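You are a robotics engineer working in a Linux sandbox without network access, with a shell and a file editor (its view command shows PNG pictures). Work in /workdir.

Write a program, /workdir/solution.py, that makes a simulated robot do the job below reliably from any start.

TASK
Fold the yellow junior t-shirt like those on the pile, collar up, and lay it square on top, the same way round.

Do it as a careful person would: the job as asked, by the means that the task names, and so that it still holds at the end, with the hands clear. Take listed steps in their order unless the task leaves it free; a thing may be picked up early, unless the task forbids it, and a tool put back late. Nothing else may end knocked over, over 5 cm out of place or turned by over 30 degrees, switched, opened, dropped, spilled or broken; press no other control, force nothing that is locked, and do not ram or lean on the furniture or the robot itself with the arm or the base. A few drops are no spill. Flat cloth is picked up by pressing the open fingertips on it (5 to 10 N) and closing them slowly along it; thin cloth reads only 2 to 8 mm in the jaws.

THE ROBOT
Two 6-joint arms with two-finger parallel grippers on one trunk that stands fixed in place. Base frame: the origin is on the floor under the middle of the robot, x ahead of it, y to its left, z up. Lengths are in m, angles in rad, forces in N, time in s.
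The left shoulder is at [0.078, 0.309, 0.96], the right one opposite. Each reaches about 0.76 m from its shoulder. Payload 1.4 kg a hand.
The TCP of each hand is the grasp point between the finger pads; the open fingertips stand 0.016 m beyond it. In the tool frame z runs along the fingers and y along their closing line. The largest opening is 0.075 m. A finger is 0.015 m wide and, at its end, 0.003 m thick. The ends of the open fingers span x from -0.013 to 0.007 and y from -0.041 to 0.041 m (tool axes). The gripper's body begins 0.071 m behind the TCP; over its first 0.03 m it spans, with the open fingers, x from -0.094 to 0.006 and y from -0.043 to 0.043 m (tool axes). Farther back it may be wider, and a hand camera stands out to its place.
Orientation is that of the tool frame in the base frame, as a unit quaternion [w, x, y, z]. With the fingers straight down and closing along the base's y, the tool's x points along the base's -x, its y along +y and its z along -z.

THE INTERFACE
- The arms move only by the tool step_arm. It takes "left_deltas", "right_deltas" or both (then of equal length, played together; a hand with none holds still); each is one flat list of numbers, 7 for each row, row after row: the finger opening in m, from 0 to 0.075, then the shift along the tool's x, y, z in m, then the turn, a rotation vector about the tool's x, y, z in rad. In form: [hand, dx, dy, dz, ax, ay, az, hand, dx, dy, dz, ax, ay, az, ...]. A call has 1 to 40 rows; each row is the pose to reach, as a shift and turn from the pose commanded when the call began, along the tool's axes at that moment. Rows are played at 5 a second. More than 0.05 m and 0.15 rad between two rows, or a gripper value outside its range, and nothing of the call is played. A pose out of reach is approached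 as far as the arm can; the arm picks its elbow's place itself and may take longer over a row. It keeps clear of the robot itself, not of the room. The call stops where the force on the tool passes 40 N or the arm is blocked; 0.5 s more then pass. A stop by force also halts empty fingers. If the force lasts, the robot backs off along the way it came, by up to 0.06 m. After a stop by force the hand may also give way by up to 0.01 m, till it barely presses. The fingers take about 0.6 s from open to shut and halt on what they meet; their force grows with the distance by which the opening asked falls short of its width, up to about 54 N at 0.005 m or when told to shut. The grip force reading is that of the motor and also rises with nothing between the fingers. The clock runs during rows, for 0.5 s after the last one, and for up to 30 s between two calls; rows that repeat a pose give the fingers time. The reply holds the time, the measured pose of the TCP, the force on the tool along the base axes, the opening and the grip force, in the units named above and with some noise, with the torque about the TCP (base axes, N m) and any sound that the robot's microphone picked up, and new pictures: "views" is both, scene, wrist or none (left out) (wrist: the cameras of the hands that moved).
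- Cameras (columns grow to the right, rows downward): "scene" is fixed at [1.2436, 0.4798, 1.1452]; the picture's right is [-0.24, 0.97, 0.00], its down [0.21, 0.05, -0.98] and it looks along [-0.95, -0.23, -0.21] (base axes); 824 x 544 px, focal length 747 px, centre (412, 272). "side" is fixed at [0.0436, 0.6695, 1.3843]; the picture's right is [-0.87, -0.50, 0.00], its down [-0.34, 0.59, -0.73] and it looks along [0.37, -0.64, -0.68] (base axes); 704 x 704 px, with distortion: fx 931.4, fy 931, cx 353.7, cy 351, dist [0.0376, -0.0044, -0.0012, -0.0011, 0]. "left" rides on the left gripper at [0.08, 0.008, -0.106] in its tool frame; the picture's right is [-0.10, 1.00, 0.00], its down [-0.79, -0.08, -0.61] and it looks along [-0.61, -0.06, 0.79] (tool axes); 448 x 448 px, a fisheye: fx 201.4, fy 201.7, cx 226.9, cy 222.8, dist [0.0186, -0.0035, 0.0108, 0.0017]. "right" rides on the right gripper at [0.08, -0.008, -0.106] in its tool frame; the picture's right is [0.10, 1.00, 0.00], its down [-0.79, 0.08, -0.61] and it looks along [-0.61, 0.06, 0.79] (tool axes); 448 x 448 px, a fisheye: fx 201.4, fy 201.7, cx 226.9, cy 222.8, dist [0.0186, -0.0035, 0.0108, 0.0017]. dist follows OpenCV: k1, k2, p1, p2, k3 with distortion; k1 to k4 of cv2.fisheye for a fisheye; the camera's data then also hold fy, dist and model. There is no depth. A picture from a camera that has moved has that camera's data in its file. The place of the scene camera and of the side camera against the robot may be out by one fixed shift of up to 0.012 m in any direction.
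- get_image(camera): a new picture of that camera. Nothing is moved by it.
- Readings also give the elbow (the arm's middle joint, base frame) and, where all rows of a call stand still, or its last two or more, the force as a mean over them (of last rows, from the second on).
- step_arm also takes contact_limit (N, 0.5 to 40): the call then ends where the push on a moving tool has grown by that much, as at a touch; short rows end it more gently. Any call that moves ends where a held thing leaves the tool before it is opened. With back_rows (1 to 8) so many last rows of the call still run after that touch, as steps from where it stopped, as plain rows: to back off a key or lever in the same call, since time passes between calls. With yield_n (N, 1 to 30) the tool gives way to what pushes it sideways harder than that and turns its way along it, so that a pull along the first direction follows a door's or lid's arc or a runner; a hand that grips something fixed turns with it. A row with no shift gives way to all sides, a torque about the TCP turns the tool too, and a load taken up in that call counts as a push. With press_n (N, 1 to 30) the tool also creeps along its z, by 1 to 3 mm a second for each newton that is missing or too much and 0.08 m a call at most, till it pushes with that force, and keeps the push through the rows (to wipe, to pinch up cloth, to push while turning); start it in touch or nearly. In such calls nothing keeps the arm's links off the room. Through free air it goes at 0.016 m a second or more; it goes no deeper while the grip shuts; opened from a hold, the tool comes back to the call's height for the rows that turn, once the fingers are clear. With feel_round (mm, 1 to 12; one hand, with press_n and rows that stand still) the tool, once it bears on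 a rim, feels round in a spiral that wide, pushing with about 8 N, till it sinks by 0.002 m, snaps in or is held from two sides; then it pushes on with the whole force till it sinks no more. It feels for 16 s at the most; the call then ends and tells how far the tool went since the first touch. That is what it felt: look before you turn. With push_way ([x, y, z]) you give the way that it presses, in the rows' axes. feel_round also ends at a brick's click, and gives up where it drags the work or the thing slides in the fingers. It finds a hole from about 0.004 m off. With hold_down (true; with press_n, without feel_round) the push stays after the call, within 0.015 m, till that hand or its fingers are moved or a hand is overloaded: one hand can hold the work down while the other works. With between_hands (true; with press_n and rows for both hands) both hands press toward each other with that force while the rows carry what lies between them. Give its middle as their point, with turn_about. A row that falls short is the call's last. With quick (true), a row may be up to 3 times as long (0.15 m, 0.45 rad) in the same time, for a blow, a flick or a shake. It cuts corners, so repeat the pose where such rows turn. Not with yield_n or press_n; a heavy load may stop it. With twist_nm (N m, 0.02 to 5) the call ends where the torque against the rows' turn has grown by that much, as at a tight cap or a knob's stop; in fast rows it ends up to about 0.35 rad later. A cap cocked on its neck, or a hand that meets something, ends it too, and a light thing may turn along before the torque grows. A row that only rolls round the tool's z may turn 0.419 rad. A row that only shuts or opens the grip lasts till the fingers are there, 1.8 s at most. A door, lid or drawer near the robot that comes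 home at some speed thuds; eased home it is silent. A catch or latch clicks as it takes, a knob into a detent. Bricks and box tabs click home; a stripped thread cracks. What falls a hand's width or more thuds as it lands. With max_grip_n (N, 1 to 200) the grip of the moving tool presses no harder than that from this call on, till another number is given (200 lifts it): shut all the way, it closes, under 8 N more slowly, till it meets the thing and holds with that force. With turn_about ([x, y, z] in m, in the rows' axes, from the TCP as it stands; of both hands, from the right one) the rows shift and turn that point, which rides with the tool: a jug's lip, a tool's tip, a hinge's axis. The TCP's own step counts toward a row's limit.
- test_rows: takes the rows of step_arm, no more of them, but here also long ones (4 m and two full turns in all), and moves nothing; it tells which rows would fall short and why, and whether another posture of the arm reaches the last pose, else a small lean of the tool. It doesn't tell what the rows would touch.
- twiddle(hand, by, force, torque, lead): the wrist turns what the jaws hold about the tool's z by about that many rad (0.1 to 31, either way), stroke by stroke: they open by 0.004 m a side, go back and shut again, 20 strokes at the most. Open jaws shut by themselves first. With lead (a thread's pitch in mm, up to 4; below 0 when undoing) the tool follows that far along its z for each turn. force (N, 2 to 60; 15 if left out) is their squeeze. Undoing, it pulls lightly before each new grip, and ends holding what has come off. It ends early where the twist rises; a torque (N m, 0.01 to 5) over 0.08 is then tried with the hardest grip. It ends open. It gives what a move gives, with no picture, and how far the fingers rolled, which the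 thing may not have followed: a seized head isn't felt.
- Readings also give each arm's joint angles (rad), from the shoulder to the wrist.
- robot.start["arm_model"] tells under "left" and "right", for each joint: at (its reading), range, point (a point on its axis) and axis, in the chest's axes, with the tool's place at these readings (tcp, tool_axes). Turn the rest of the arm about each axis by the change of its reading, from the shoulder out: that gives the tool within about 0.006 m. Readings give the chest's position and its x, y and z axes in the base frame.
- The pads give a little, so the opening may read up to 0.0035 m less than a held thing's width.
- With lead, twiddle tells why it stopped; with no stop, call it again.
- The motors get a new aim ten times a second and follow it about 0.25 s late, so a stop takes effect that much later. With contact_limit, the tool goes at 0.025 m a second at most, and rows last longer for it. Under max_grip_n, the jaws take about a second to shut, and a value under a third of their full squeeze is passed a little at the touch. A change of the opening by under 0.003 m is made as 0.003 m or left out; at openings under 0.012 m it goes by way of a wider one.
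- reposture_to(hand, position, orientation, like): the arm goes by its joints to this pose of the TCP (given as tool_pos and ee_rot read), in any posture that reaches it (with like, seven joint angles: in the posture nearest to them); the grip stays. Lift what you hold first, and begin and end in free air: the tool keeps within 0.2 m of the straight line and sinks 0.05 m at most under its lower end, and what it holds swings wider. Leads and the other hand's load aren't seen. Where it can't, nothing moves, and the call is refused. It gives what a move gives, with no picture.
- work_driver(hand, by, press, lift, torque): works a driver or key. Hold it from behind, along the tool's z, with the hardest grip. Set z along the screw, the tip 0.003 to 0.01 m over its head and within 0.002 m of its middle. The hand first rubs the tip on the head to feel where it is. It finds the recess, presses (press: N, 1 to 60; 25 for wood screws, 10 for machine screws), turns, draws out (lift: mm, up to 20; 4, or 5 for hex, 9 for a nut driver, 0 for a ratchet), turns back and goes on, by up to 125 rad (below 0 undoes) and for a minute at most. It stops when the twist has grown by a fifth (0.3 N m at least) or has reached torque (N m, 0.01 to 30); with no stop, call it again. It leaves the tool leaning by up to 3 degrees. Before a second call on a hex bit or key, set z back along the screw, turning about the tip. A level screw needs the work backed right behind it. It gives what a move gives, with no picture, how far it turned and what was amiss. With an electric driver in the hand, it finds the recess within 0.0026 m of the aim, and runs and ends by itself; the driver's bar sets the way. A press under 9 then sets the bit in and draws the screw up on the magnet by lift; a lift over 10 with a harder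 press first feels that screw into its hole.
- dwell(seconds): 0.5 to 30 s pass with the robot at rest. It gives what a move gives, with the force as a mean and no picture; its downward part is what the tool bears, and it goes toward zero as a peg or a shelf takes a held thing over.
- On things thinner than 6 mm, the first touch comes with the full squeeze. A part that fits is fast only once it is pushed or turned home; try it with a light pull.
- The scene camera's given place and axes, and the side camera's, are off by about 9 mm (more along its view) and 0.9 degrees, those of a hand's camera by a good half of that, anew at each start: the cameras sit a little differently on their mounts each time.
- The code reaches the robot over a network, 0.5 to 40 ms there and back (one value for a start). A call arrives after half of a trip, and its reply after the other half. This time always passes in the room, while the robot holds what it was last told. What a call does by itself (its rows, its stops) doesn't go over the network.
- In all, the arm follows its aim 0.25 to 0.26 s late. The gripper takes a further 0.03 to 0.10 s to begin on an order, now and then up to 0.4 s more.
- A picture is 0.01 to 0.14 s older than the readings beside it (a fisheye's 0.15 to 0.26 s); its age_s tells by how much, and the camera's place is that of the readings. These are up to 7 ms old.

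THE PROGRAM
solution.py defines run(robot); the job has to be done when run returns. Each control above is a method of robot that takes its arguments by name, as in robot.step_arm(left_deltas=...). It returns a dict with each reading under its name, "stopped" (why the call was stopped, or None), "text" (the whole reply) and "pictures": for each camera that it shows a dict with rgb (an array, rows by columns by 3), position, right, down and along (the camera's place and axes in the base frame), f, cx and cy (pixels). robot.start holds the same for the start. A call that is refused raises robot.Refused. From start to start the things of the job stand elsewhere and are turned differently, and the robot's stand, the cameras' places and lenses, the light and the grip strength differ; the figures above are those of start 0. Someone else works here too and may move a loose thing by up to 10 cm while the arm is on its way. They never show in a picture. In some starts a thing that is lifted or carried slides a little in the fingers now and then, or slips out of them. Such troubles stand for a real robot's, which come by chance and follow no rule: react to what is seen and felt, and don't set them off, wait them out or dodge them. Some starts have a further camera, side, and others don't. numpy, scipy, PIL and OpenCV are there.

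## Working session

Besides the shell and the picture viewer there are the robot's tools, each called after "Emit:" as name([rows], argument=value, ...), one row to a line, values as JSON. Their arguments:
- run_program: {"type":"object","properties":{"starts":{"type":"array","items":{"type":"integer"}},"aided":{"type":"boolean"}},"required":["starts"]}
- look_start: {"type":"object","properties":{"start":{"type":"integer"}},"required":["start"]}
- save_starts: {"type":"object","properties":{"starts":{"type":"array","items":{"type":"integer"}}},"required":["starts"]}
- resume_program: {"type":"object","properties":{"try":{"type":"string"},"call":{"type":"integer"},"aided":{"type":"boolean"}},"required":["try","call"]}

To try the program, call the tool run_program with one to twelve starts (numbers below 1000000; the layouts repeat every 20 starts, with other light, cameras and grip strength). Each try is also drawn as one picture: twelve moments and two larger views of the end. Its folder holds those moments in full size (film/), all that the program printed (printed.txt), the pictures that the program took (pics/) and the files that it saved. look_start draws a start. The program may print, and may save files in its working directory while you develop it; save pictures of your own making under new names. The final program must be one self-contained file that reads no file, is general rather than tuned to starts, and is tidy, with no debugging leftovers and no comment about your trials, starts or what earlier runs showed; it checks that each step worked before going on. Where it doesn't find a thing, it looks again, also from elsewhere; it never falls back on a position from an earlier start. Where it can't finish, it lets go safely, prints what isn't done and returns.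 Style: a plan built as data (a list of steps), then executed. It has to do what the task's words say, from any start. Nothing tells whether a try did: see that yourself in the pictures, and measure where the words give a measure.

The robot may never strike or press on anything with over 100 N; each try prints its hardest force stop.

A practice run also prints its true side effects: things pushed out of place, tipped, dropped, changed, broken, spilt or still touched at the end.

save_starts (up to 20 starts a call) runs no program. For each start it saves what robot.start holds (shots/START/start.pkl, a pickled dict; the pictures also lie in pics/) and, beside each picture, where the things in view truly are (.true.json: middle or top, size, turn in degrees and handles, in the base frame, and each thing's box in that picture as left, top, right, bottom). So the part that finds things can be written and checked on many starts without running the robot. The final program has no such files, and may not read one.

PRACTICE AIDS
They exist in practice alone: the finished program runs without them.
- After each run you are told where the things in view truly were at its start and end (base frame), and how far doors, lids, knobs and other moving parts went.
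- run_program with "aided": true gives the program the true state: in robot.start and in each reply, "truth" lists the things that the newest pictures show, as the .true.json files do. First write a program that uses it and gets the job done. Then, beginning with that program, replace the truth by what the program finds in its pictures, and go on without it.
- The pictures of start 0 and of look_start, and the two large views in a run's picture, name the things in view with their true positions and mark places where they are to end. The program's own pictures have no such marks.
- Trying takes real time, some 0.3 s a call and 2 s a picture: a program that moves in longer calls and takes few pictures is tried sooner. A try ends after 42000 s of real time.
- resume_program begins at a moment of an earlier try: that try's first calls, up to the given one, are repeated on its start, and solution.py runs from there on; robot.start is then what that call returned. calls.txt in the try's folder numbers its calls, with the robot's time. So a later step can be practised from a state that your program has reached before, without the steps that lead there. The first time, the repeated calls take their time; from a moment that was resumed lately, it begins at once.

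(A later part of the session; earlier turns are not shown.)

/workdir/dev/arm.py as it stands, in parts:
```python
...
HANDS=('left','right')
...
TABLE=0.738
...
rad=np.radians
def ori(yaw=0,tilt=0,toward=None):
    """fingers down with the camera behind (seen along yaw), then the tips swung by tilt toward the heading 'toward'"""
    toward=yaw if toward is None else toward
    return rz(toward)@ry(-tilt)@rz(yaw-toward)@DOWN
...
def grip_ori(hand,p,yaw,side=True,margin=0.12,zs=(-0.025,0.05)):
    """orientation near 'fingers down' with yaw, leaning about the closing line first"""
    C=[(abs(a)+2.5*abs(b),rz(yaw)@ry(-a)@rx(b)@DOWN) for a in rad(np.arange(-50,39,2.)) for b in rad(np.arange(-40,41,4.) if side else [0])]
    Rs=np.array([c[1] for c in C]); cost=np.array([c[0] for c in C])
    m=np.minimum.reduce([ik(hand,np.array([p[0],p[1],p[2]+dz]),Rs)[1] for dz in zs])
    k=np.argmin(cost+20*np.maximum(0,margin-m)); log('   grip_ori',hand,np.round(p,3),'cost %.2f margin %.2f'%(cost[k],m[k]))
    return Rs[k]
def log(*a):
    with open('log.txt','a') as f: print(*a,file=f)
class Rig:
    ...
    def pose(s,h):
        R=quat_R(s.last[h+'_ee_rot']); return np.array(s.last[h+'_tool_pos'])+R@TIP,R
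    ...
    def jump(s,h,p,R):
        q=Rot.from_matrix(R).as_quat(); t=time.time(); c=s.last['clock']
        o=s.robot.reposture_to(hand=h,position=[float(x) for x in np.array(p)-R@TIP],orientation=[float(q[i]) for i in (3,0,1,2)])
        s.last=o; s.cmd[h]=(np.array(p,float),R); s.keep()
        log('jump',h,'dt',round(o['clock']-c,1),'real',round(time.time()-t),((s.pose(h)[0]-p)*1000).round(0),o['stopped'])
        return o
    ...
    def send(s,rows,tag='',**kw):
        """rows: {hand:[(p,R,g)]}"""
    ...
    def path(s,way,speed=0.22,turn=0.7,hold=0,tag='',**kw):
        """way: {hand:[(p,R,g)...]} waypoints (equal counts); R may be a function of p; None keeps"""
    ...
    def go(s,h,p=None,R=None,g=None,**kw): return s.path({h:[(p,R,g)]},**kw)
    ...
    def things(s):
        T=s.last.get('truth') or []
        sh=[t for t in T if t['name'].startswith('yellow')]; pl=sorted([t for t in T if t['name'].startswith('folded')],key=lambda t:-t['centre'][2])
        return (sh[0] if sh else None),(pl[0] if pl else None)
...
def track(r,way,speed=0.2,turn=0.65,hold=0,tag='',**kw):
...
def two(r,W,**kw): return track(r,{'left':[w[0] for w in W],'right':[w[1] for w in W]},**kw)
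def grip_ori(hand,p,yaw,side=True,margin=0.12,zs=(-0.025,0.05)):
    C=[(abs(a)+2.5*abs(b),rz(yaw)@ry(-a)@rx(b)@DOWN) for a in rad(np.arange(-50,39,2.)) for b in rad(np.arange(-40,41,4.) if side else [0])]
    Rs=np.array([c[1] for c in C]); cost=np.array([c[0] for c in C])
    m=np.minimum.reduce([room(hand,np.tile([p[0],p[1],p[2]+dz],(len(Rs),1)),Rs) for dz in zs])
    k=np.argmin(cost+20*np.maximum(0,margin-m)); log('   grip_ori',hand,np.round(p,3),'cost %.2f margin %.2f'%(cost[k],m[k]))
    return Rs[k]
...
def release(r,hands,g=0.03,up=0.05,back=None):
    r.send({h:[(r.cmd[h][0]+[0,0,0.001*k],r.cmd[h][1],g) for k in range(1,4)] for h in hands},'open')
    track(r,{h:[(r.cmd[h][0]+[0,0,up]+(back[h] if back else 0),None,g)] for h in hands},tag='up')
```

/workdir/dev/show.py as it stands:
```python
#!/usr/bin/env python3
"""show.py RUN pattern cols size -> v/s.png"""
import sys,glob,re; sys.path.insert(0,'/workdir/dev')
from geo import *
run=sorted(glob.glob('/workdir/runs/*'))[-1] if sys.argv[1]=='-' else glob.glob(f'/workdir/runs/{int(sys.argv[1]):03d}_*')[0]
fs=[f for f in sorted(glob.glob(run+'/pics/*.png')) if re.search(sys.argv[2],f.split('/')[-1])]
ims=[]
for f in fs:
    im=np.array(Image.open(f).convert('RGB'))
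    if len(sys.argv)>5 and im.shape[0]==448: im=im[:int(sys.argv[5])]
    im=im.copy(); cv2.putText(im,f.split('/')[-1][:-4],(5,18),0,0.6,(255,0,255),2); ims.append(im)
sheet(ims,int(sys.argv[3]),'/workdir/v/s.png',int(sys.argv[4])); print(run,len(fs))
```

View /workdir/v/s.png

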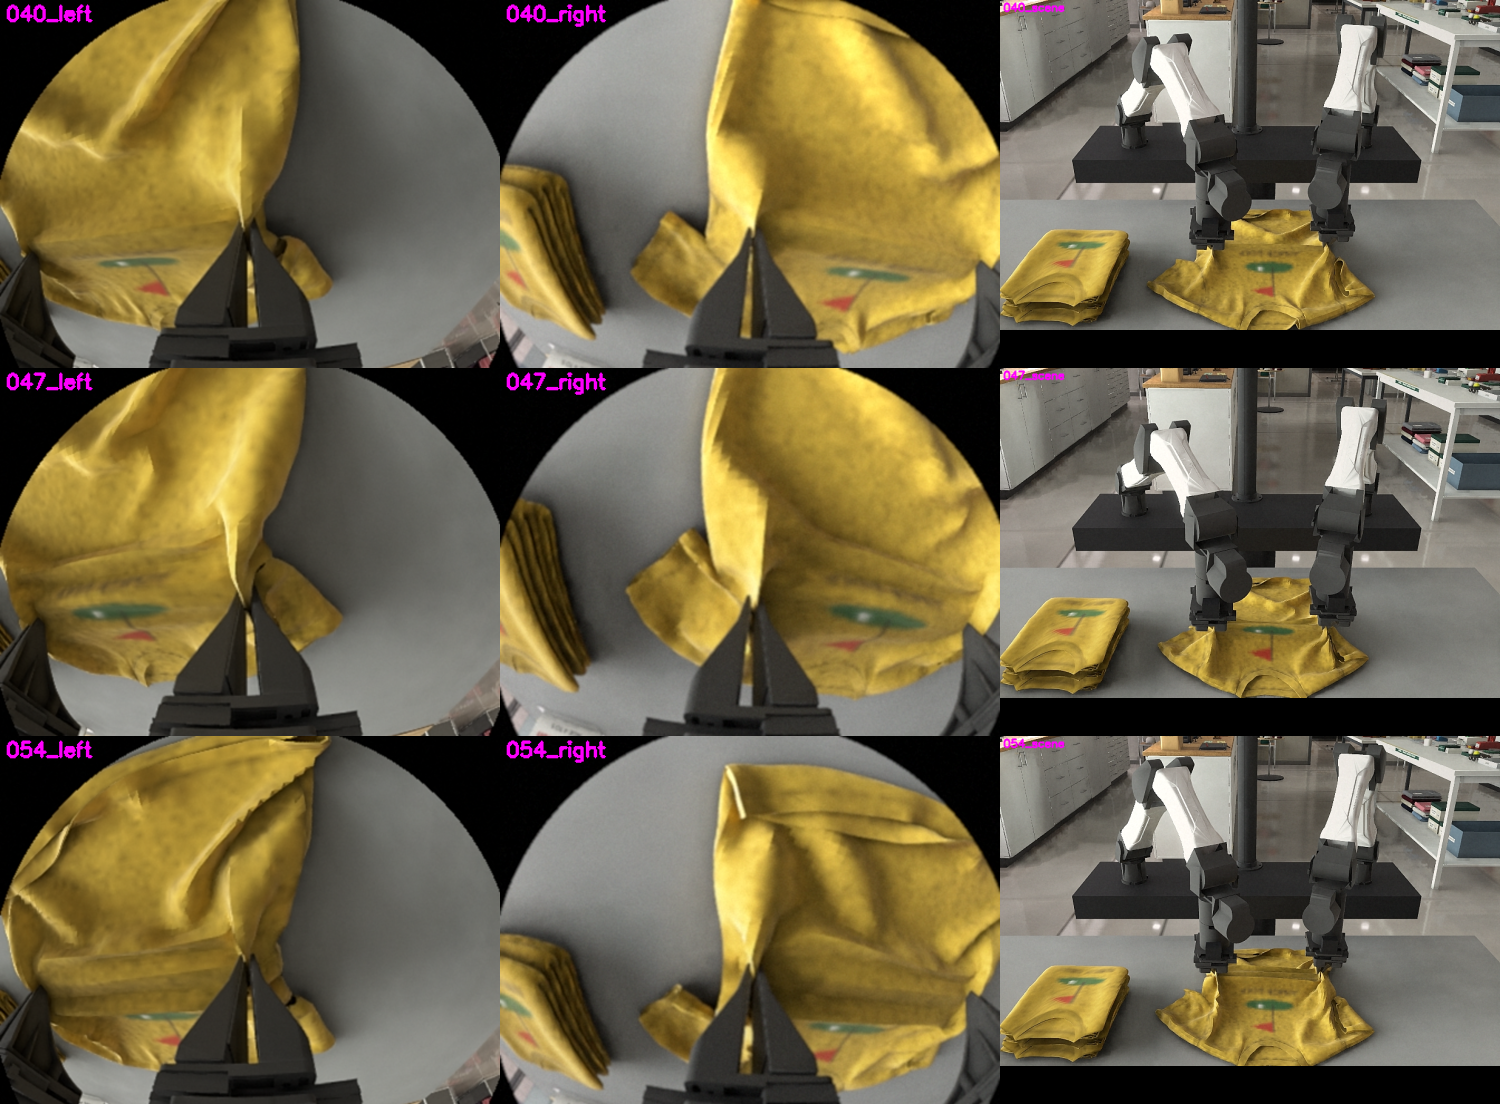

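```bash
cd /workdir
cat >> dev/arm.py <<'EOF'
def pinch3(r,spots,g=0.035,depth=0.015,z=TABLE,views='none',jump=True,above=0.07):
    S={h:(np.array([p[0],p[1],z]),R) for h,(p,R) in spots.items()}
    for h,(c,R) in S.items():
        if jump: r.jump(h,c+[0,0,above],R)
    r.path({h:[(c+[0,0,0.025],R,g)] for h,(c,R) in S.items()},tag='hover',hold=1)
    off={h:(r.pose(h)[0]-r.cmd[h][0])*[1,1,1] for h in S}
    r.path({h:[(c-off[h]+[0,0,-depth],R,g)] for h,(c,R) in S.items()},speed=0.06,tag='press',views=views)
    r.send({h:[(r.cmd[h][0]+[0,0,0.001*k],R,0) for k in range(1,7)] for h,(c,R) in S.items()},'close',views=views,max_grip_n=40)
    return min(r.last[h+'_opening'] for h in S)
def V(*a): return np.array(a,float)
def gori(h,p,yaw): return grip_ori(h,V(p[0],p[1],TABLE),yaw)
EOF
cat > solution.py <<'EOF'
import sys; sys.path.insert(0,'/workdir/dev')
from arm import *
def run(robot):
    r=Rig(robot)
    def both(x,z,y0=0.06,w=0.2,g=0,yl=0,yr=0):
        return (V(x,y0+w,z),ori(yl),g),(V(x,y0-w,z),ori(yr),g)
    two(r,[both(.33,1.15),both(.29,1.07),both(.58,.79),both(.61,.765)],views='none')
    release(r,HANDS)
    two(r,[both(.44,.95,w=.16,g=0.03)],views='both')
    sh,_=r.things(); log(sh)
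EOF
```

```text
(no output)
```

Emit:
resume_program(try="004_start16", call=12, aided=true)

```text
start 16: the program ran to its end; ended at 60 s after 5 calls; force stops 0; side effects: none; picture: runs/014_start16/film.png
truly, at the start (base frame, m): yellow junior t-shirt middle [0.409, -0.032, 0.77], its own corners (two of the hem, then the upper outer ends) [[0.375, -0.045, 0.742], [0.421, -0.053, 0.742], [0.47, -0.1, 0.741], [0.378, 0.058, 0.741]], the middle of its top edge [0.466, 0.0, 0.741], 21% lying open; folded yellow t-shirt middle [0.485, -0.338, 0.792], turned -94.0 degrees; folded yellow t-shirt middle [0.484, -0.34, 0.771], turned -92.0 degrees; folded yellow t-shirt middle [0.49, -0.347, 0.75], turned -95.0 degrees
truly, at the end (base frame, m): yellow junior t-shirt middle [0.581, 0.037, 0.748], its own corners (two of the hem, then the upper outer ends) [[0.382, 0.186, 0.742], [0.39, -0.116, 0.742], [0.649, -0.164, 0.75], [0.657, 0.272, 0.743]], the middle of its top edge [0.595, 0.045, 0.742], 72% lying open; folded yellow t-shirt middle [0.485, -0.338, 0.792], turned -94.0 degrees; folded yellow t-shirt middle [0.484, -0.34, 0.771], turned -92.0 degrees; folded yellow t-shirt middle [0.49, -0.347, 0.75], turned -95.0 degrees
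```

```bash
cd /workdir; cat runs/014_start16/log.txt | cut -c1-320 | head -70; python dev/show.py 14 'left|right|scene' 3 560 330
```

```text
NOT restored 0.17957391118830418
   LOW MARGIN left -0.0224409014150595 [0.29 0.26 1.07]
   LOW MARGIN right 0.007236800664022214 [ 0.29 -0.14  1.07]
[1]  t=50.8 real=78 rows=40 stop=None
     left [0.305 0.261 1.092] err [ 4.  1. -0.] rot 2.0 F [-0.2, 0.1, -0.7] open 0.004 16.9
     right [ 0.31  -0.135  1.102] err [9. 5. 9.] rot 3.8 F [0.9, 1.0, 1.4] open 0.0048 46.3
      T own [[0.311, 0.16, 0.826], [0.287, -0.119, 0.843], [0.306, -0.14, 1.093], [0.303, 0.262, 1.116]] neck [0.326, 0.045, 1.016] open 0.16 top 1.134
[2]  t=55.0 real=36 rows=18 stop=None
     left [0.619 0.266 0.782] err [ 9.  6. 17.] rot 1.8 F [-6.5, -1.6, 0.8] open 0.004 16.4
     right [ 0.63  -0.145  0.791] err [20. -5. 26.] rot 3.3 F [-11.4, -1.3, 0.1] open 0.0048 45.8
      T own [[0.384, 0.186, 0.742], [0.38, -0.113, 0.742], [0.622, -0.146, 0.781], [0.643, 0.261, 0.808]] neck [0.597, 0.038, 0.743] open 0.64 top 0.825
[3] open t=57.0 real=15 rows=3 stop=None
     left [0.626 0.275 0.785] err [16. 15. 17.] rot 3.0 F [4.0, -1.3, -0.3] open 0.03 0.0
     right [ 0.626 -0.16   0.776] err [ 16. -20.   8.] rot 2.9 F [7.7, 1.4, -1.8] open 0.0296 0.0
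      T own [[0.382, 0.186, 0.742], [0.39, -0.116, 0.742], [0.649, -0.164, 0.749], [0.657, 0.272, 0.743]] neck [0.595, 0.045, 0.742] open 0.72 top 0.78
[4] up t=58.0 real=5 rows=2 stop=None
     left [0.627 0.277 0.83 ] err [17. 17. 12.] rot 3.3 F [1.7, 0.6, -0.2] open 0.03 0.0
     right [ 0.628 -0.16   0.823] err [ 18. -20.   5.] rot 2.9 F [8.6, 2.2, 0.6] open 0.0296 0.0
      T own [[0.382, 0.186, 0.742], [0.39, -0.116, 0.742], [0.649, -0.164, 0.75], [0.657, 0.272, 0.743]] neck [0.595, 0.045, 0.742] open 0.72 top 0.78
[5]  t=59.7 real=2 rows=6 stop=None
     left [0.454 0.238 0.954] err [14. 18.  4.] rot 2.7 F [5.6, -0.6, 1.5] open 0.03 0.1
     right [ 0.461 -0.113  0.964] err [ 21. -13.  14.] rot 3.9 F [6.9, 3.1, 3.3] open 0.0296 0.0
{'name': 'yellow junior t-shirt', 'centre': [0.581, 0.037, 0.748], 'corners': [[0.667, 0.272, 0.744], [0.382, 0.186, 0.742], [0.387, -0.116, 0.752], [0.672, -0.16, 0.751]], 'top_z': 0.78, 'own_corners': [[0.382, 0.186, 0.742], [0.39, -0.116, 0.742], [0.649, -0.164, 0.75], [0.657, 0.272, 0.743]], 'lies_open': 0.72, 'nec
/workdir/runs/014_start16 3
```

View /workdir/v/s.png

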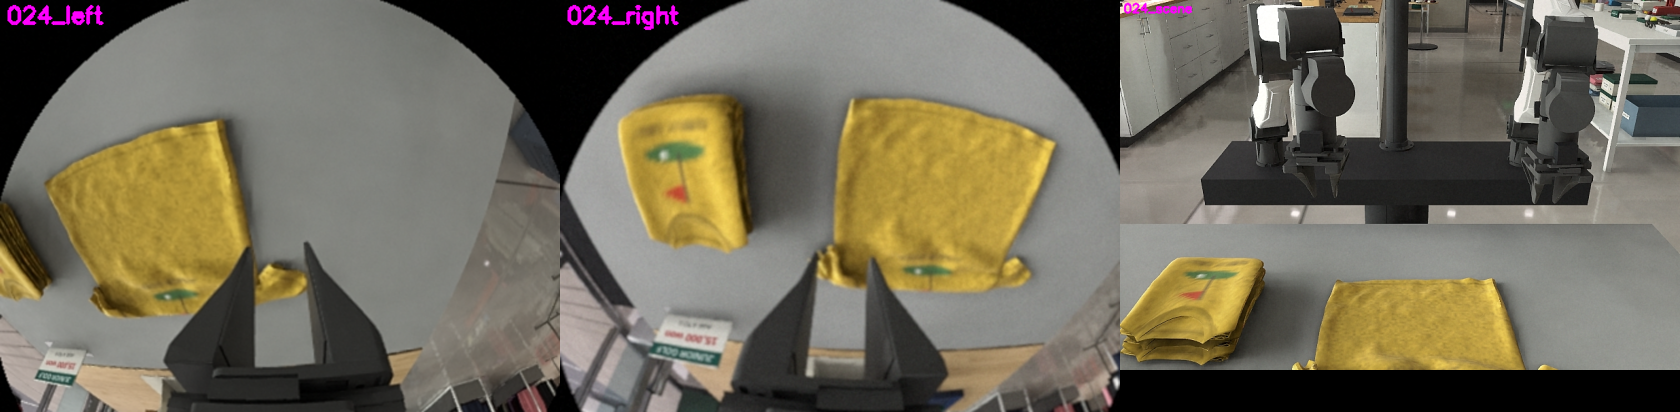

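```bash
cd /workdir; python - <<'EOF'
s=open('dev/arm.py').read()
s=s.replace("""def pinch3(r,spots,g=0.035,depth=0.015,z=TABLE,views='none',jump=True,above=0.07):""","""def pinch3(r,spots,g=0.035,depth=0.015,z=TABLE,views='none',jump=True,above=0.07,slide=None):""")
s=s.replace("""r.send({h:[(r.cmd[h][0]+[0,0,0.001*k],R,0) for k in range(1,7)] for h,(c,R) in S.items()},'close',views=views,max_grip_n=40)""","""r.send({h:[(r.cmd[h][0]+[0,0,0.001*k]+(np.array(slide[h])*min(1,k/4) if slide else 0),R,0) for k in range(1,7)] for h,(c,R) in S.items()},'close',views=views,max_grip_n=40)""")
open('dev/arm.py','w').write(s)
EOF
cat > solution.py <<'EOF'
import sys; sys.path.insert(0,'/workdir/dev')
from arm import *
def run(robot):
    r=Rig(robot)
    def both(x,z,y0=0.07,w=0.08,g=0,yl=0,yr=0):
        return (V(x,y0+w,z),ori(yl),g),(V(x,y0-w,z),ori(yr),g)
    L,Rr=(0.395,0.13),(0.399,-0.06)
    o=pinch3(r,{'left':(L,gori('left',L,0)),'right':(Rr,gori('right',Rr,0))},slide={'left':(0,-.01,0),'right':(0,.01,0)},views='wrist')
    if o<0.001: return
    two(r,[both(.41,.8,y0=.035),both(.55,1.1),both(.62,1.2)],views='both',hold=3)
    two(r,[both(.66,1.15),both(.33,.8),both(.26,.752)],views='both')
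    release(r,['left'])
    track(r,{'left':[(V(.48,.2,.95),ori(0),0.03)]},views='both')
    sh,_=r.things(); log(sh)
EOF
tail -3 runs/014_start16/calls.txt
```

```text
15 57.0 s step_arm
16 58.0 s step_arm
17 59.7 s step_arm
```

Emit:
resume_program(try="014_start16", call=17, aided=true)

```text
start 16: the program crashed; ended at 75 s after 7 calls; force stops 0; side effects: junior tee is still touched; picture: runs/015_start16/film.png
truly, at the start (base frame, m): yellow junior t-shirt middle [0.409, -0.032, 0.77], its own corners (two of the hem, then the upper outer ends) [[0.375, -0.045, 0.742], [0.421, -0.053, 0.742], [0.47, -0.1, 0.741], [0.378, 0.058, 0.741]], the middle of its top edge [0.466, 0.0, 0.741], 21% lying open; folded yellow t-shirt middle [0.485, -0.338, 0.792], turned -94.0 degrees; folded yellow t-shirt middle [0.484, -0.34, 0.771], turned -92.0 degrees; folded yellow t-shirt middle [0.49, -0.347, 0.75], turned -95.0 degrees
truly, at the end (base frame, m): yellow junior t-shirt middle [0.49, 0.062, 0.75], its own corners (two of the hem, then the upper outer ends) [[0.274, 0.156, 0.742], [0.29, -0.028, 0.745], [0.574, -0.078, 0.748], [0.572, 0.194, 0.741]], the middle of its top edge [0.657, 0.067, 0.744], 75% lying open; folded yellow t-shirt middle [0.484, -0.34, 0.771], turned -92.0 degrees; folded yellow t-shirt middle [0.485, -0.338, 0.792], turned -94.0 degrees; folded yellow t-shirt middle [0.49, -0.347, 0.75], turned -95.0 degrees
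Traceback (most recent call last):
  File "solution.py", line 11, in run
    two(r,[both(.66,1.15),both(.33,.8),both(.26,.752)],views='both')
    ~~~^^^^^^^^^^^^^^^^^^^^^^^^^^^^^^^^^^^^^^^^^^^^^^^^^^^^^^^^^^^^^
  File "/workdir/dev/arm.py", line 211, in two
    def two(r,W,**kw): return track(r,{'left':[w[0] for w in W],'right':[w[1] for w in W]},**kw)
                              ~~~~~^^^^^^^^^^^^^^^^^^^^^^^^^^^^^^^^^^^^^^^^^^^^^^^^^^^^^^^^^^^^^
  File "/workdir/dev/arm.py", line 209, in track
    if 'out of reach' in o['text']: raise RuntimeError('fell short')
                                    ^^^^^^^^^^^^^^^^^^^^^^^^^^^^^^^^
RuntimeError: fell short
```

```bash
cd /workdir; cat runs/015_start16/log.txt | cut -c1-220 | head -70; python dev/show.py 15 'left|right|scene' 4 450 330
```

```text
restored 0.00041250039738741236 /workdir/runs/014_start16/state.pkl
   grip_ori left [0.395 0.13  0.738] cost 0.00 margin 0.69
   grip_ori right [ 0.399 -0.06   0.738] cost 0.00 margin 0.59
jump left dt 1.2 real 1 [ 5. -1.  5.] None
jump right dt 1.0 real 1 [ 4. -0.  5.] None
[1] hover t=63.0 real=1 rows=3 stop=None
     left [0.399 0.129 0.768] err [ 4. -1.  5.] rot 0.8 F [0.4, -0.9, 0.7] open 0.035 0.1
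     right [ 0.403 -0.059  0.771] err [4. 1. 8.] rot 0.8 F [0.1, 0.0, 0.8] open 0.0348 0.1
      T own [[0.382, 0.186, 0.742], [0.39, -0.116, 0.742], [0.649, -0.164, 0.75], [0.657, 0.272, 0.743]] neck [0.595, 0.045, 0.742] open 0.72 top 0.78
[2] press t=64.6 real=10 rows=5 stop=None
     left [0.399 0.13  0.742] err [ 8. -2. 25.] rot 1.0 F [1.9, 0.4, 12.0] open 0.0348 0.0
     right [ 0.4   -0.059  0.741] err [ 6.  2. 27.] rot 0.8 F [2.2, 0.2, 10.9] open 0.0344 0.1
      T own [[0.382, 0.186, 0.742], [0.39, -0.119, 0.742], [0.649, -0.164, 0.75], [0.657, 0.272, 0.743]] neck [0.595, 0.045, 0.742] open 0.72 top 0.78
[3] close t=66.3 real=16 rows=6 stop=None
     left [0.398 0.122 0.742] err [ 7.  1. 19.] rot 1.3 F [-1.1, 2.8, 9.7] open 0.0024 49.1
     right [ 0.4   -0.051  0.742] err [ 6. -0. 21.] rot 1.1 F [-0.9, -2.1, 8.1] open 0.0036 45.9
      T own [[0.373, 0.165, 0.743], [0.387, -0.098, 0.742], [0.649, -0.164, 0.749], [0.657, 0.272, 0.743]] neck [0.595, 0.045, 0.742] open 0.69 top 0.78
[4]  t=70.5 real=30 rows=18 stop=None
     left [0.62  0.147 1.186] err [  0.  -3. -14.] rot 1.9 F [1.07, -1.12, 0.21] open 0.0022 48.6
     right [ 0.618 -0.014  1.189] err [ -2.  -4. -11.] rot 2.1 F [-2.52, -0.94, -2.27] open 0.0034 46.1
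      T own [[0.582, 0.138, 1.167], [0.627, 0.008, 1.148], [0.6, -0.062, 0.892], [0.587, 0.186, 0.876]] neck [0.598, 0.042, 0.798] open 0.15 top 1.214
[5]  t=74.8 real=31 rows=20 stop=stopped in row 19 (left hand): the arm was blocked (arm near the other arm); the commanded pose is now the measured one
     left [0.301 0.151 0.78 ] err [41.  1. 28.] rot 10.9 F [-1.2, 0.7, 0.0] open 0.0022 48.8
     right [ 0.303 -0.009  0.775] err [43.  1. 23.] rot 16.1 F [-1.3, -0.8, -0.7] open 0.0032 45.4
     ! left hand out of reach, approached as far as the arm can: row 19 (row 19: the arm would meet the other arm; short by 0.007 m and 0.052 rad)
     ! right hand out of reach, approached as far as the arm can: row 19 (row 19: the arm would meet the other arm; short by 0.007 m and 0.07 rad)
     ! stops so far: 1
     ! stopped in row 19 (left hand): the arm was blocked (arm near the other arm); the commanded pose is now the measured one
      T own [[0.274, 0.156, 0.742], [0.29, -0.028, 0.745], [0.574, -0.078, 0.748], [0.572, 0.194, 0.741]] neck [0.657, 0.067, 0.744] open 0.75 top 0.792
/workdir/runs/015_start16 13
```

View /workdir/v/s.png

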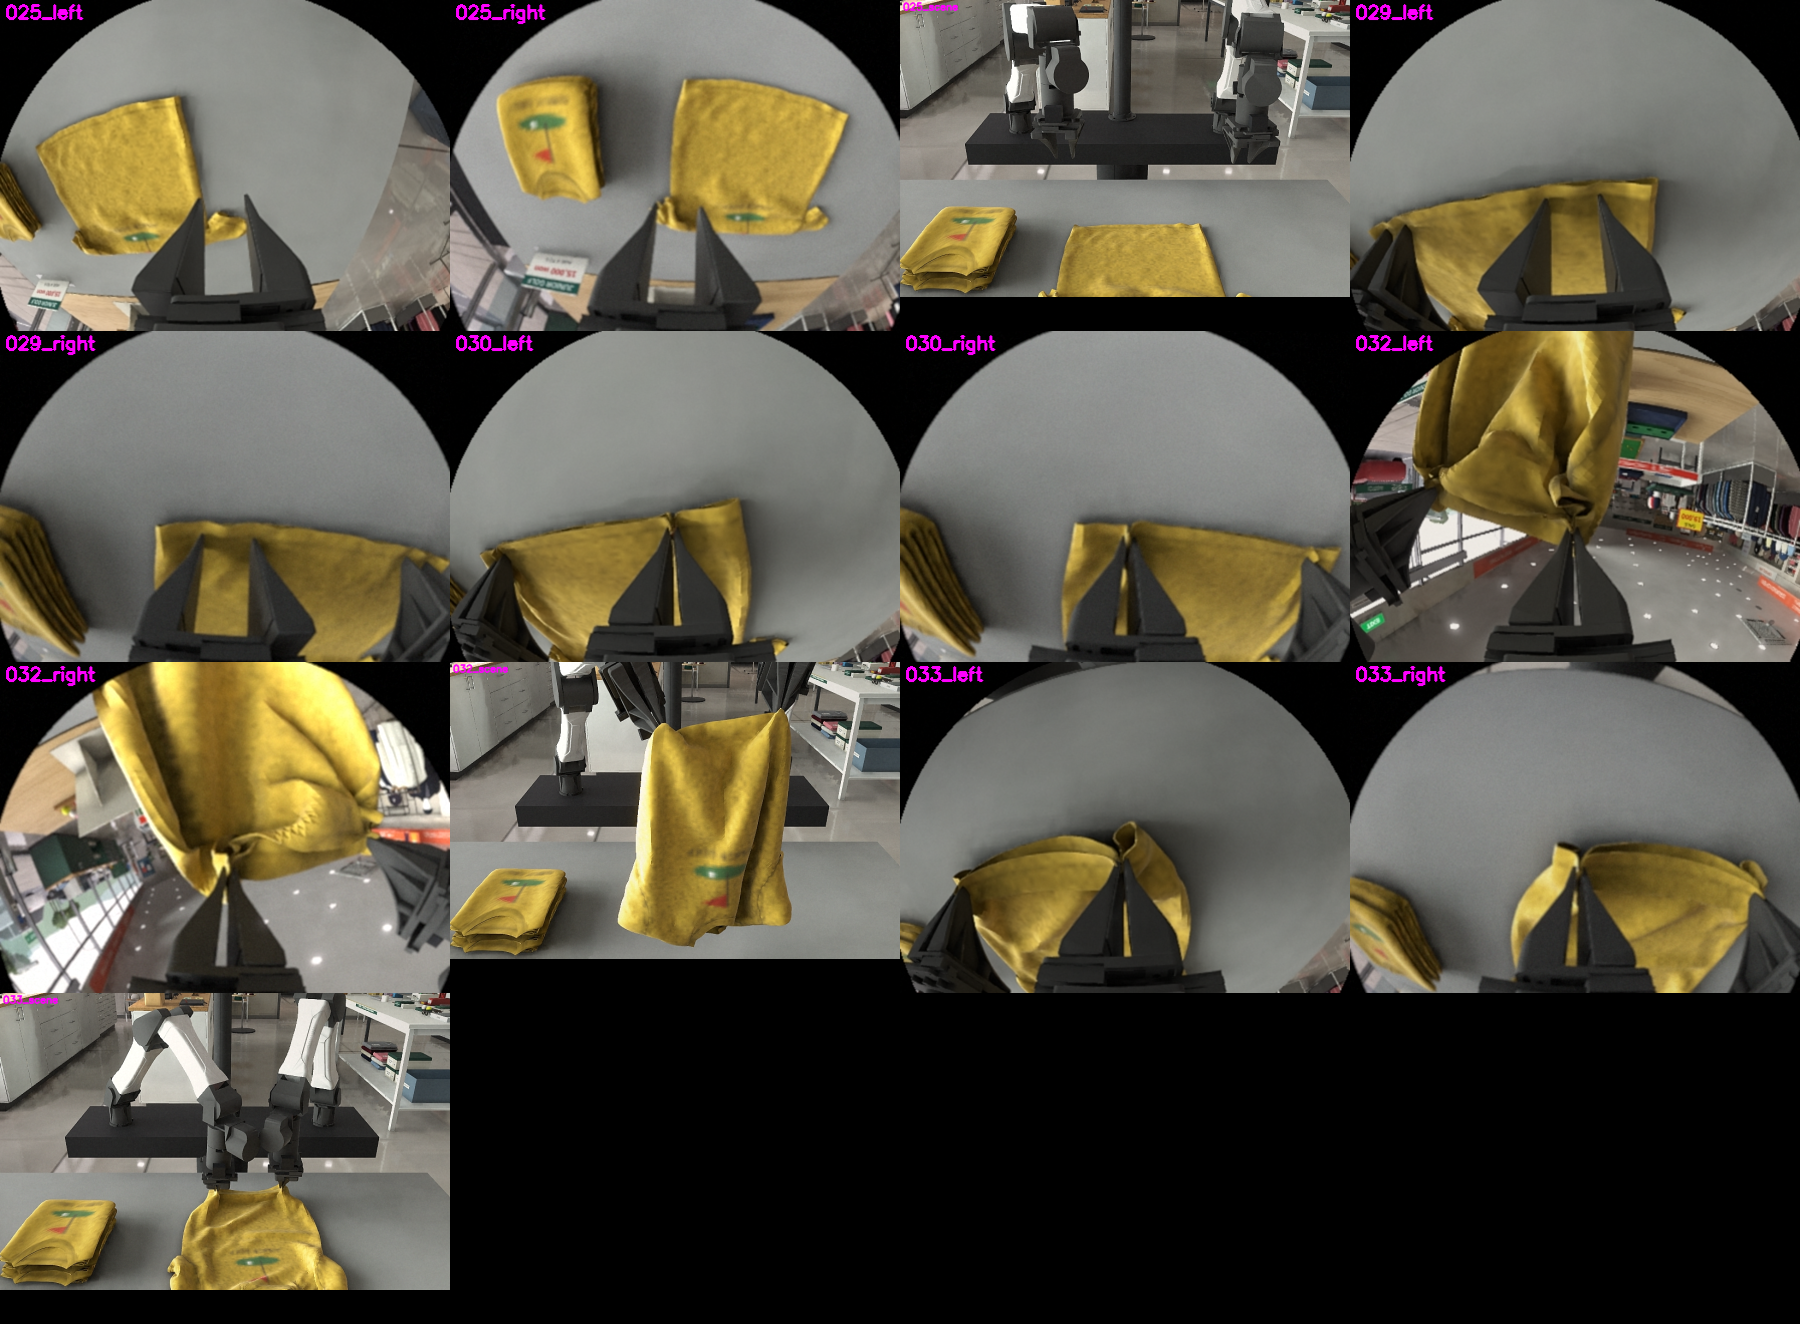

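```bash
cd /workdir; python - <<'EOF'
from PIL import Image
im=Image.open('runs/015_start16/film.png'); print(im.size)
w,h=im.size
im.crop((0,int(h*0.55),w,h)).save('v/s.png')
EOF
```

```text
(1280, 1000)
```

View /workdir/v/s.png

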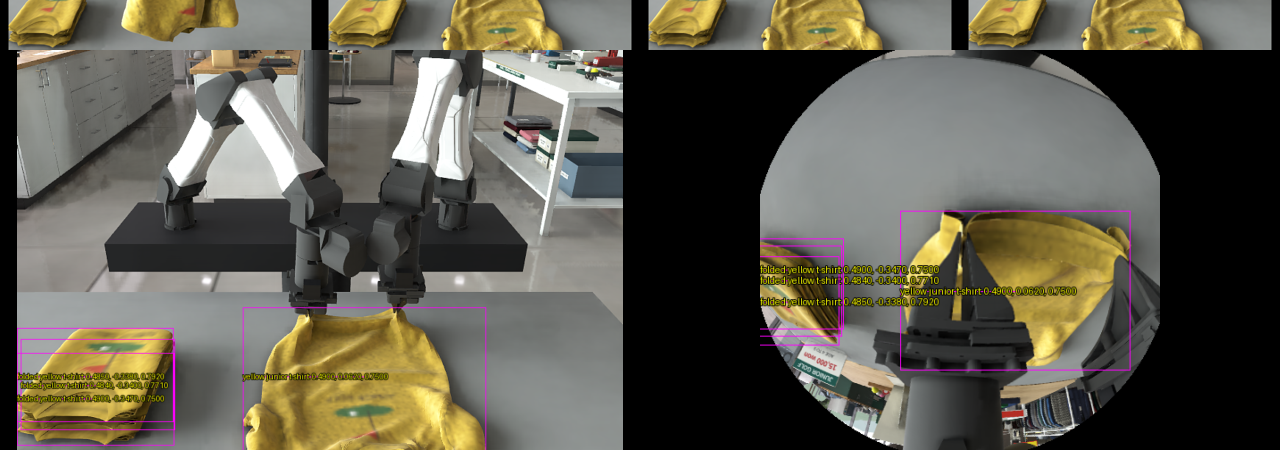

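```bash
cd /workdir; cat > solution.py <<'EOF'
import sys; sys.path.insert(0,'/workdir/dev')
from arm import *
def run(robot):
    r=Rig(robot)
    def both(x,z,y0=0.08,w=0.125,g=0,yl=0,yr=0):
        return (V(x,y0+w,z),ori(yl),g),(V(x,y0-w,z),ori(yr),g)
    L,Rr=(0.39,0.168),(0.396,-0.10)
    o=pinch3(r,{'left':(L,gori('left',L,0)),'right':(Rr,gori('right',Rr,0))},g=0.03,slide={'left':(0,-.01,0),'right':(0,.01,0)},views='wrist')
    if o<0.001: return
    two(r,[both(.41,.8,y0=.035),both(.55,1.1),both(.62,1.2)],views='scene',hold=3)
    two(r,[both(.64,1.15),both(.33,.8),both(.26,.752)],views='scene')
    release(r,HANDS)
    two(r,[both(.46,.95,w=.14,g=0.03)],views='both')
    sh,_=r.things(); log(sh)
EOF
```

```text
(no output)
```

Emit:
resume_program(try="014_start16", call=17, aided=true)

```text
start 16: the program ran to its end; ended at 79 s after 10 calls; force stops 0; side effects: none; picture: runs/016_start16/film.png
truly, at the start (base frame, m): yellow junior t-shirt middle [0.409, -0.032, 0.77], its own corners (two of the hem, then the upper outer ends) [[0.375, -0.045, 0.742], [0.421, -0.053, 0.742], [0.47, -0.1, 0.741], [0.378, 0.058, 0.741]], the middle of its top edge [0.466, 0.0, 0.741], 21% lying open; folded yellow t-shirt middle [0.485, -0.338, 0.792], turned -94.0 degrees; folded yellow t-shirt middle [0.484, -0.34, 0.771], turned -92.0 degrees; folded yellow t-shirt middle [0.49, -0.347, 0.75], turned -95.0 degrees
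truly, at the end (base frame, m): yellow junior t-shirt middle [0.471, 0.065, 0.748], its own corners (two of the hem, then the upper outer ends) [[0.254, 0.201, 0.742], [0.26, -0.078, 0.742], [0.562, -0.105, 0.748], [0.538, 0.203, 0.741]], the middle of its top edge [0.634, 0.061, 0.751], 81% lying open; folded yellow t-shirt middle [0.485, -0.338, 0.792], turned -94.0 degrees; folded yellow t-shirt middle [0.484, -0.34, 0.771], turned -92.0 degrees; folded yellow t-shirt middle [0.49, -0.347, 0.75], turned -95.0 degrees
```

```bash
cd /workdir; cat runs/016_start16/log.txt | cut -c1-220 | tail -n +12; python dev/show.py 16 '0(3|29).*(left|right|scene)' 3 560 330; tail -2 runs/016_start16/calls.txt
```

```text
     right [ 0.398 -0.1    0.741] err [ 8.  0. 26.] rot 1.3 F [2.5, -0.7, 12.4] open 0.0294 0.1
      T own [[0.382, 0.187, 0.741], [0.39, -0.118, 0.741], [0.649, -0.164, 0.75], [0.657, 0.272, 0.743]] neck [0.595, 0.045, 0.742] open 0.72 top 0.78
[3] close t=66.5 real=15 rows=6 stop=None
     left [0.393 0.162 0.742] err [ 7.  4. 18.] rot 1.1 F [-1.1, 2.5, 10.4] open 0.002 50.3
     right [ 0.397 -0.091  0.742] err [ 7. -1. 20.] rot 1.5 F [-1.0, -2.5, 8.8] open 0.0028 49.8
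      T own [[0.382, 0.169, 0.741], [0.39, -0.099, 0.741], [0.649, -0.164, 0.749], [0.657, 0.272, 0.743]] neck [0.595, 0.045, 0.742] open 0.71 top 0.78
[4]  t=70.7 real=26 rows=18 stop=None
     left [0.621 0.201 1.188] err [  1.  -4. -12.] rot 1.4 F [2.75, -1.01, 1.4] open 0.0018 49.8
     right [ 0.621 -0.047  1.18 ] err [  1.  -2. -20.] rot 2.7 F [-0.5, 0.4, -1.28] open 0.0028 50.2
      T own [[0.616, 0.203, 1.186], [0.62, -0.044, 1.157], [0.636, -0.092, 0.884], [0.577, 0.185, 0.875]] neck [0.602, 0.077, 0.796] open 0.18 top 1.215
[5]  t=75.0 real=24 rows=19 stop=None
     left [0.26  0.203 0.754] err [ 0. -2.  2.] rot 0.8 F [-3.2, 2.0, 0.9] open 0.0018 49.8
     right [ 0.263 -0.044  0.753] err [3. 1. 1.] rot 1.2 F [-3.3, -3.2, 0.9] open 0.0028 50.2
      T own [[0.253, 0.204, 0.743], [0.26, -0.053, 0.754], [0.562, -0.105, 0.748], [0.538, 0.203, 0.741]] neck [0.634, 0.061, 0.751] open 0.79 top 0.776
[6] open t=76.2 real=6 rows=3 stop=None
     left [0.259 0.204 0.754] err [-1. -1. -1.] rot 0.6 F [-2.2, 0.6, 0.2] open 0.0298 0.2
     right [ 0.261 -0.044  0.754] err [ 1.  1. -1.] rot 0.7 F [-0.2, -1.1, 0.0] open 0.0298 0.1
      T own [[0.254, 0.201, 0.742], [0.258, -0.068, 0.754], [0.562, -0.105, 0.748], [0.538, 0.203, 0.741]] neck [0.634, 0.061, 0.751] open 0.81 top 0.776
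[7] up t=77.1 real=4 rows=2 stop=None
     left [0.259 0.204 0.801] err [-1. -1. -4.] rot 0.8 F [1.1, 0.4, -1.4] open 0.0298 0.0
     right [ 0.257 -0.047  0.799] err [-3. -2. -6.] rot 0.9 F [0.8, 0.0, -3.4] open 0.0298 0.1
      T own [[0.254, 0.201, 0.742], [0.26, -0.078, 0.742], [0.562, -0.105, 0.748], [0.538, 0.203, 0.741]] neck [0.634, 0.061, 0.751] open 0.81 top 0.776
[8]  t=79.1 real=2 rows=7 stop=None
     left [0.458 0.219 0.952] err [-2. -1.  2.] rot 0.4 F [-8.1, 0.2, -2.6] open 0.0298 0.1
     right [ 0.457 -0.063  0.948] err [-3. -3. -2.] rot 1.0 F [-2.1, 0.4, -0.7] open 0.0298 0.1
{'name': 'yellow junior t-shirt', 'centre': [0.471, 0.065, 0.748], 'corners': [[0.585, 0.239, 0.744], [0.251, 0.211, 0.753], [0.26, -0.078, 0.742], [0.626, -0.091, 0.753]], 'top_z': 0.776, 'own_corners': [[0.254, 0.201, 
/workdir/runs/016_start16 9
26 77.1 s step_arm
27 79.1 s step_arm
```

View /workdir/v/s.png

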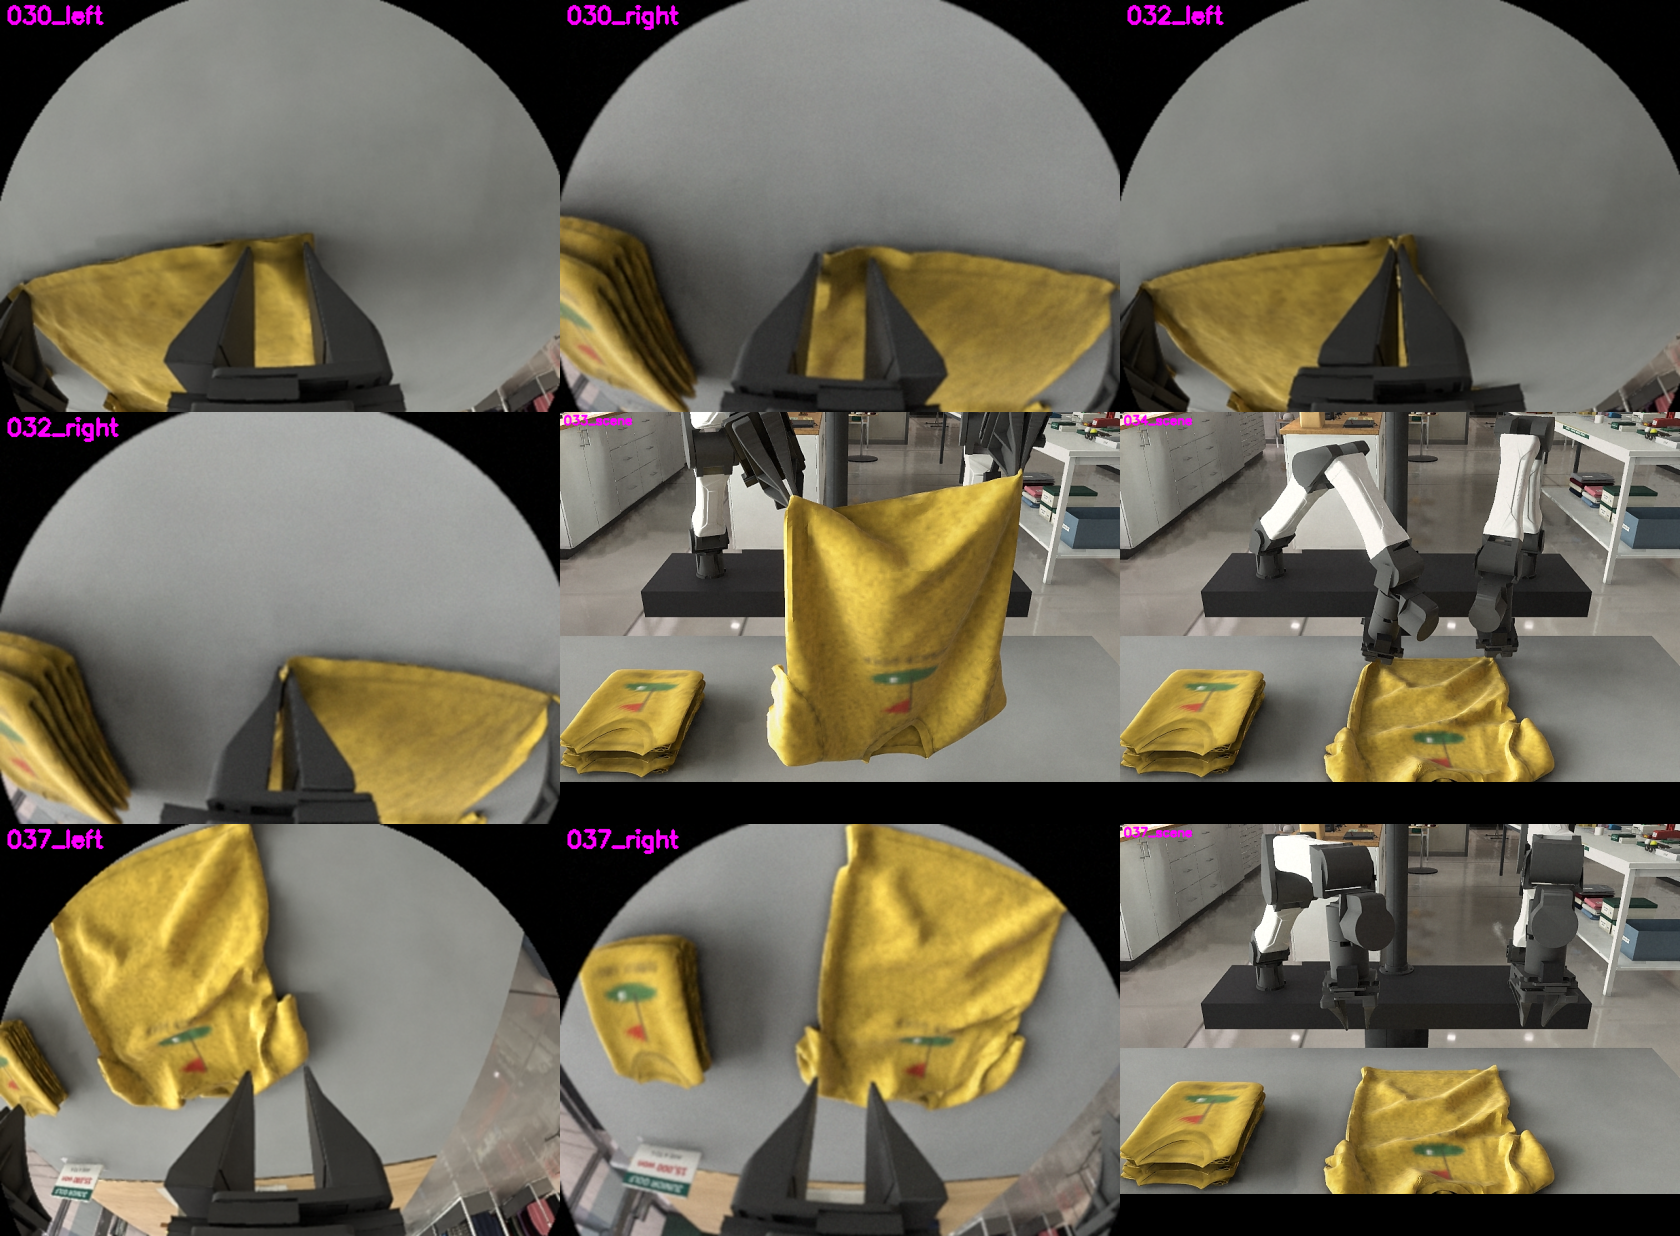

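```bash
cd /workdir
cat > solution.py <<'EOF'
import sys; sys.path.insert(0,'/workdir/dev')
from arm import *
def run(robot):
    r=Rig(robot)
    r.jump('left',V(.4,.3,.93),ori(0))
    Rr=(0.272,-0.028)
    o=pinch3(r,{'right':(Rr,gori('right',Rr,0))},g=0.03,views='wrist')
    if o<0.001: return
    track(r,{'right':[(V(.265,-.04,.77),None,0),(V(.24,-.1,.82),ori(rad(15)),0)]},views='both')
    r.jump('left',V(.5,.12,.93),ori(0))
    r.go('left',V(.5,.12,.931),views='wrist')
    sh,_=r.things(); log(sh)
EOF
```

```text
(no output)
```

Emit:
resume_program(try="016_start16", call=27, aided=true)

```text
start 16: the program crashed; ended at 87 s after 7 calls; force stops 0; side effects: junior tee is still touched; picture: runs/017_start16/film.png
truly, at the start (base frame, m): yellow junior t-shirt middle [0.409, -0.032, 0.77], its own corners (two of the hem, then the upper outer ends) [[0.375, -0.045, 0.742], [0.421, -0.053, 0.742], [0.47, -0.1, 0.741], [0.378, 0.058, 0.741]], the middle of its top edge [0.466, 0.0, 0.741], 21% lying open; folded yellow t-shirt middle [0.485, -0.338, 0.792], turned -94.0 degrees; folded yellow t-shirt middle [0.484, -0.34, 0.771], turned -92.0 degrees; folded yellow t-shirt middle [0.49, -0.347, 0.75], turned -95.0 degrees
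truly, at the end (base frame, m): yellow junior t-shirt middle [0.427, 0.03, 0.753], its own corners (two of the hem, then the upper outer ends) [[0.196, 0.126, 0.743], [0.222, -0.086, 0.791], [0.522, -0.127, 0.748], [0.494, 0.185, 0.741]], the middle of its top edge [0.62, 0.057, 0.742], 81% lying open; folded yellow t-shirt middle [0.484, -0.34, 0.771], turned -92.0 degrees; folded yellow t-shirt middle [0.485, -0.338, 0.792], turned -94.0 degrees; folded yellow t-shirt middle [0.49, -0.347, 0.75], turned -95.0 degrees
Traceback (most recent call last):
  File "solution.py", line 10, in run
    r.jump('left',V(.5,.12,.93),ori(0))
    ~~~~~~^^^^^^^^^^^^^^^^^^^^^^^^^^^^^
  File "/workdir/dev/arm.py", line 85, in jump
    o=s.robot.reposture_to(hand=h,position=[float(x) for x in np.array(p)-R@TIP],orientation=[float(q[i]) for i in (3,0,1,2)])
Refused: it found no way there; nothing moved
```

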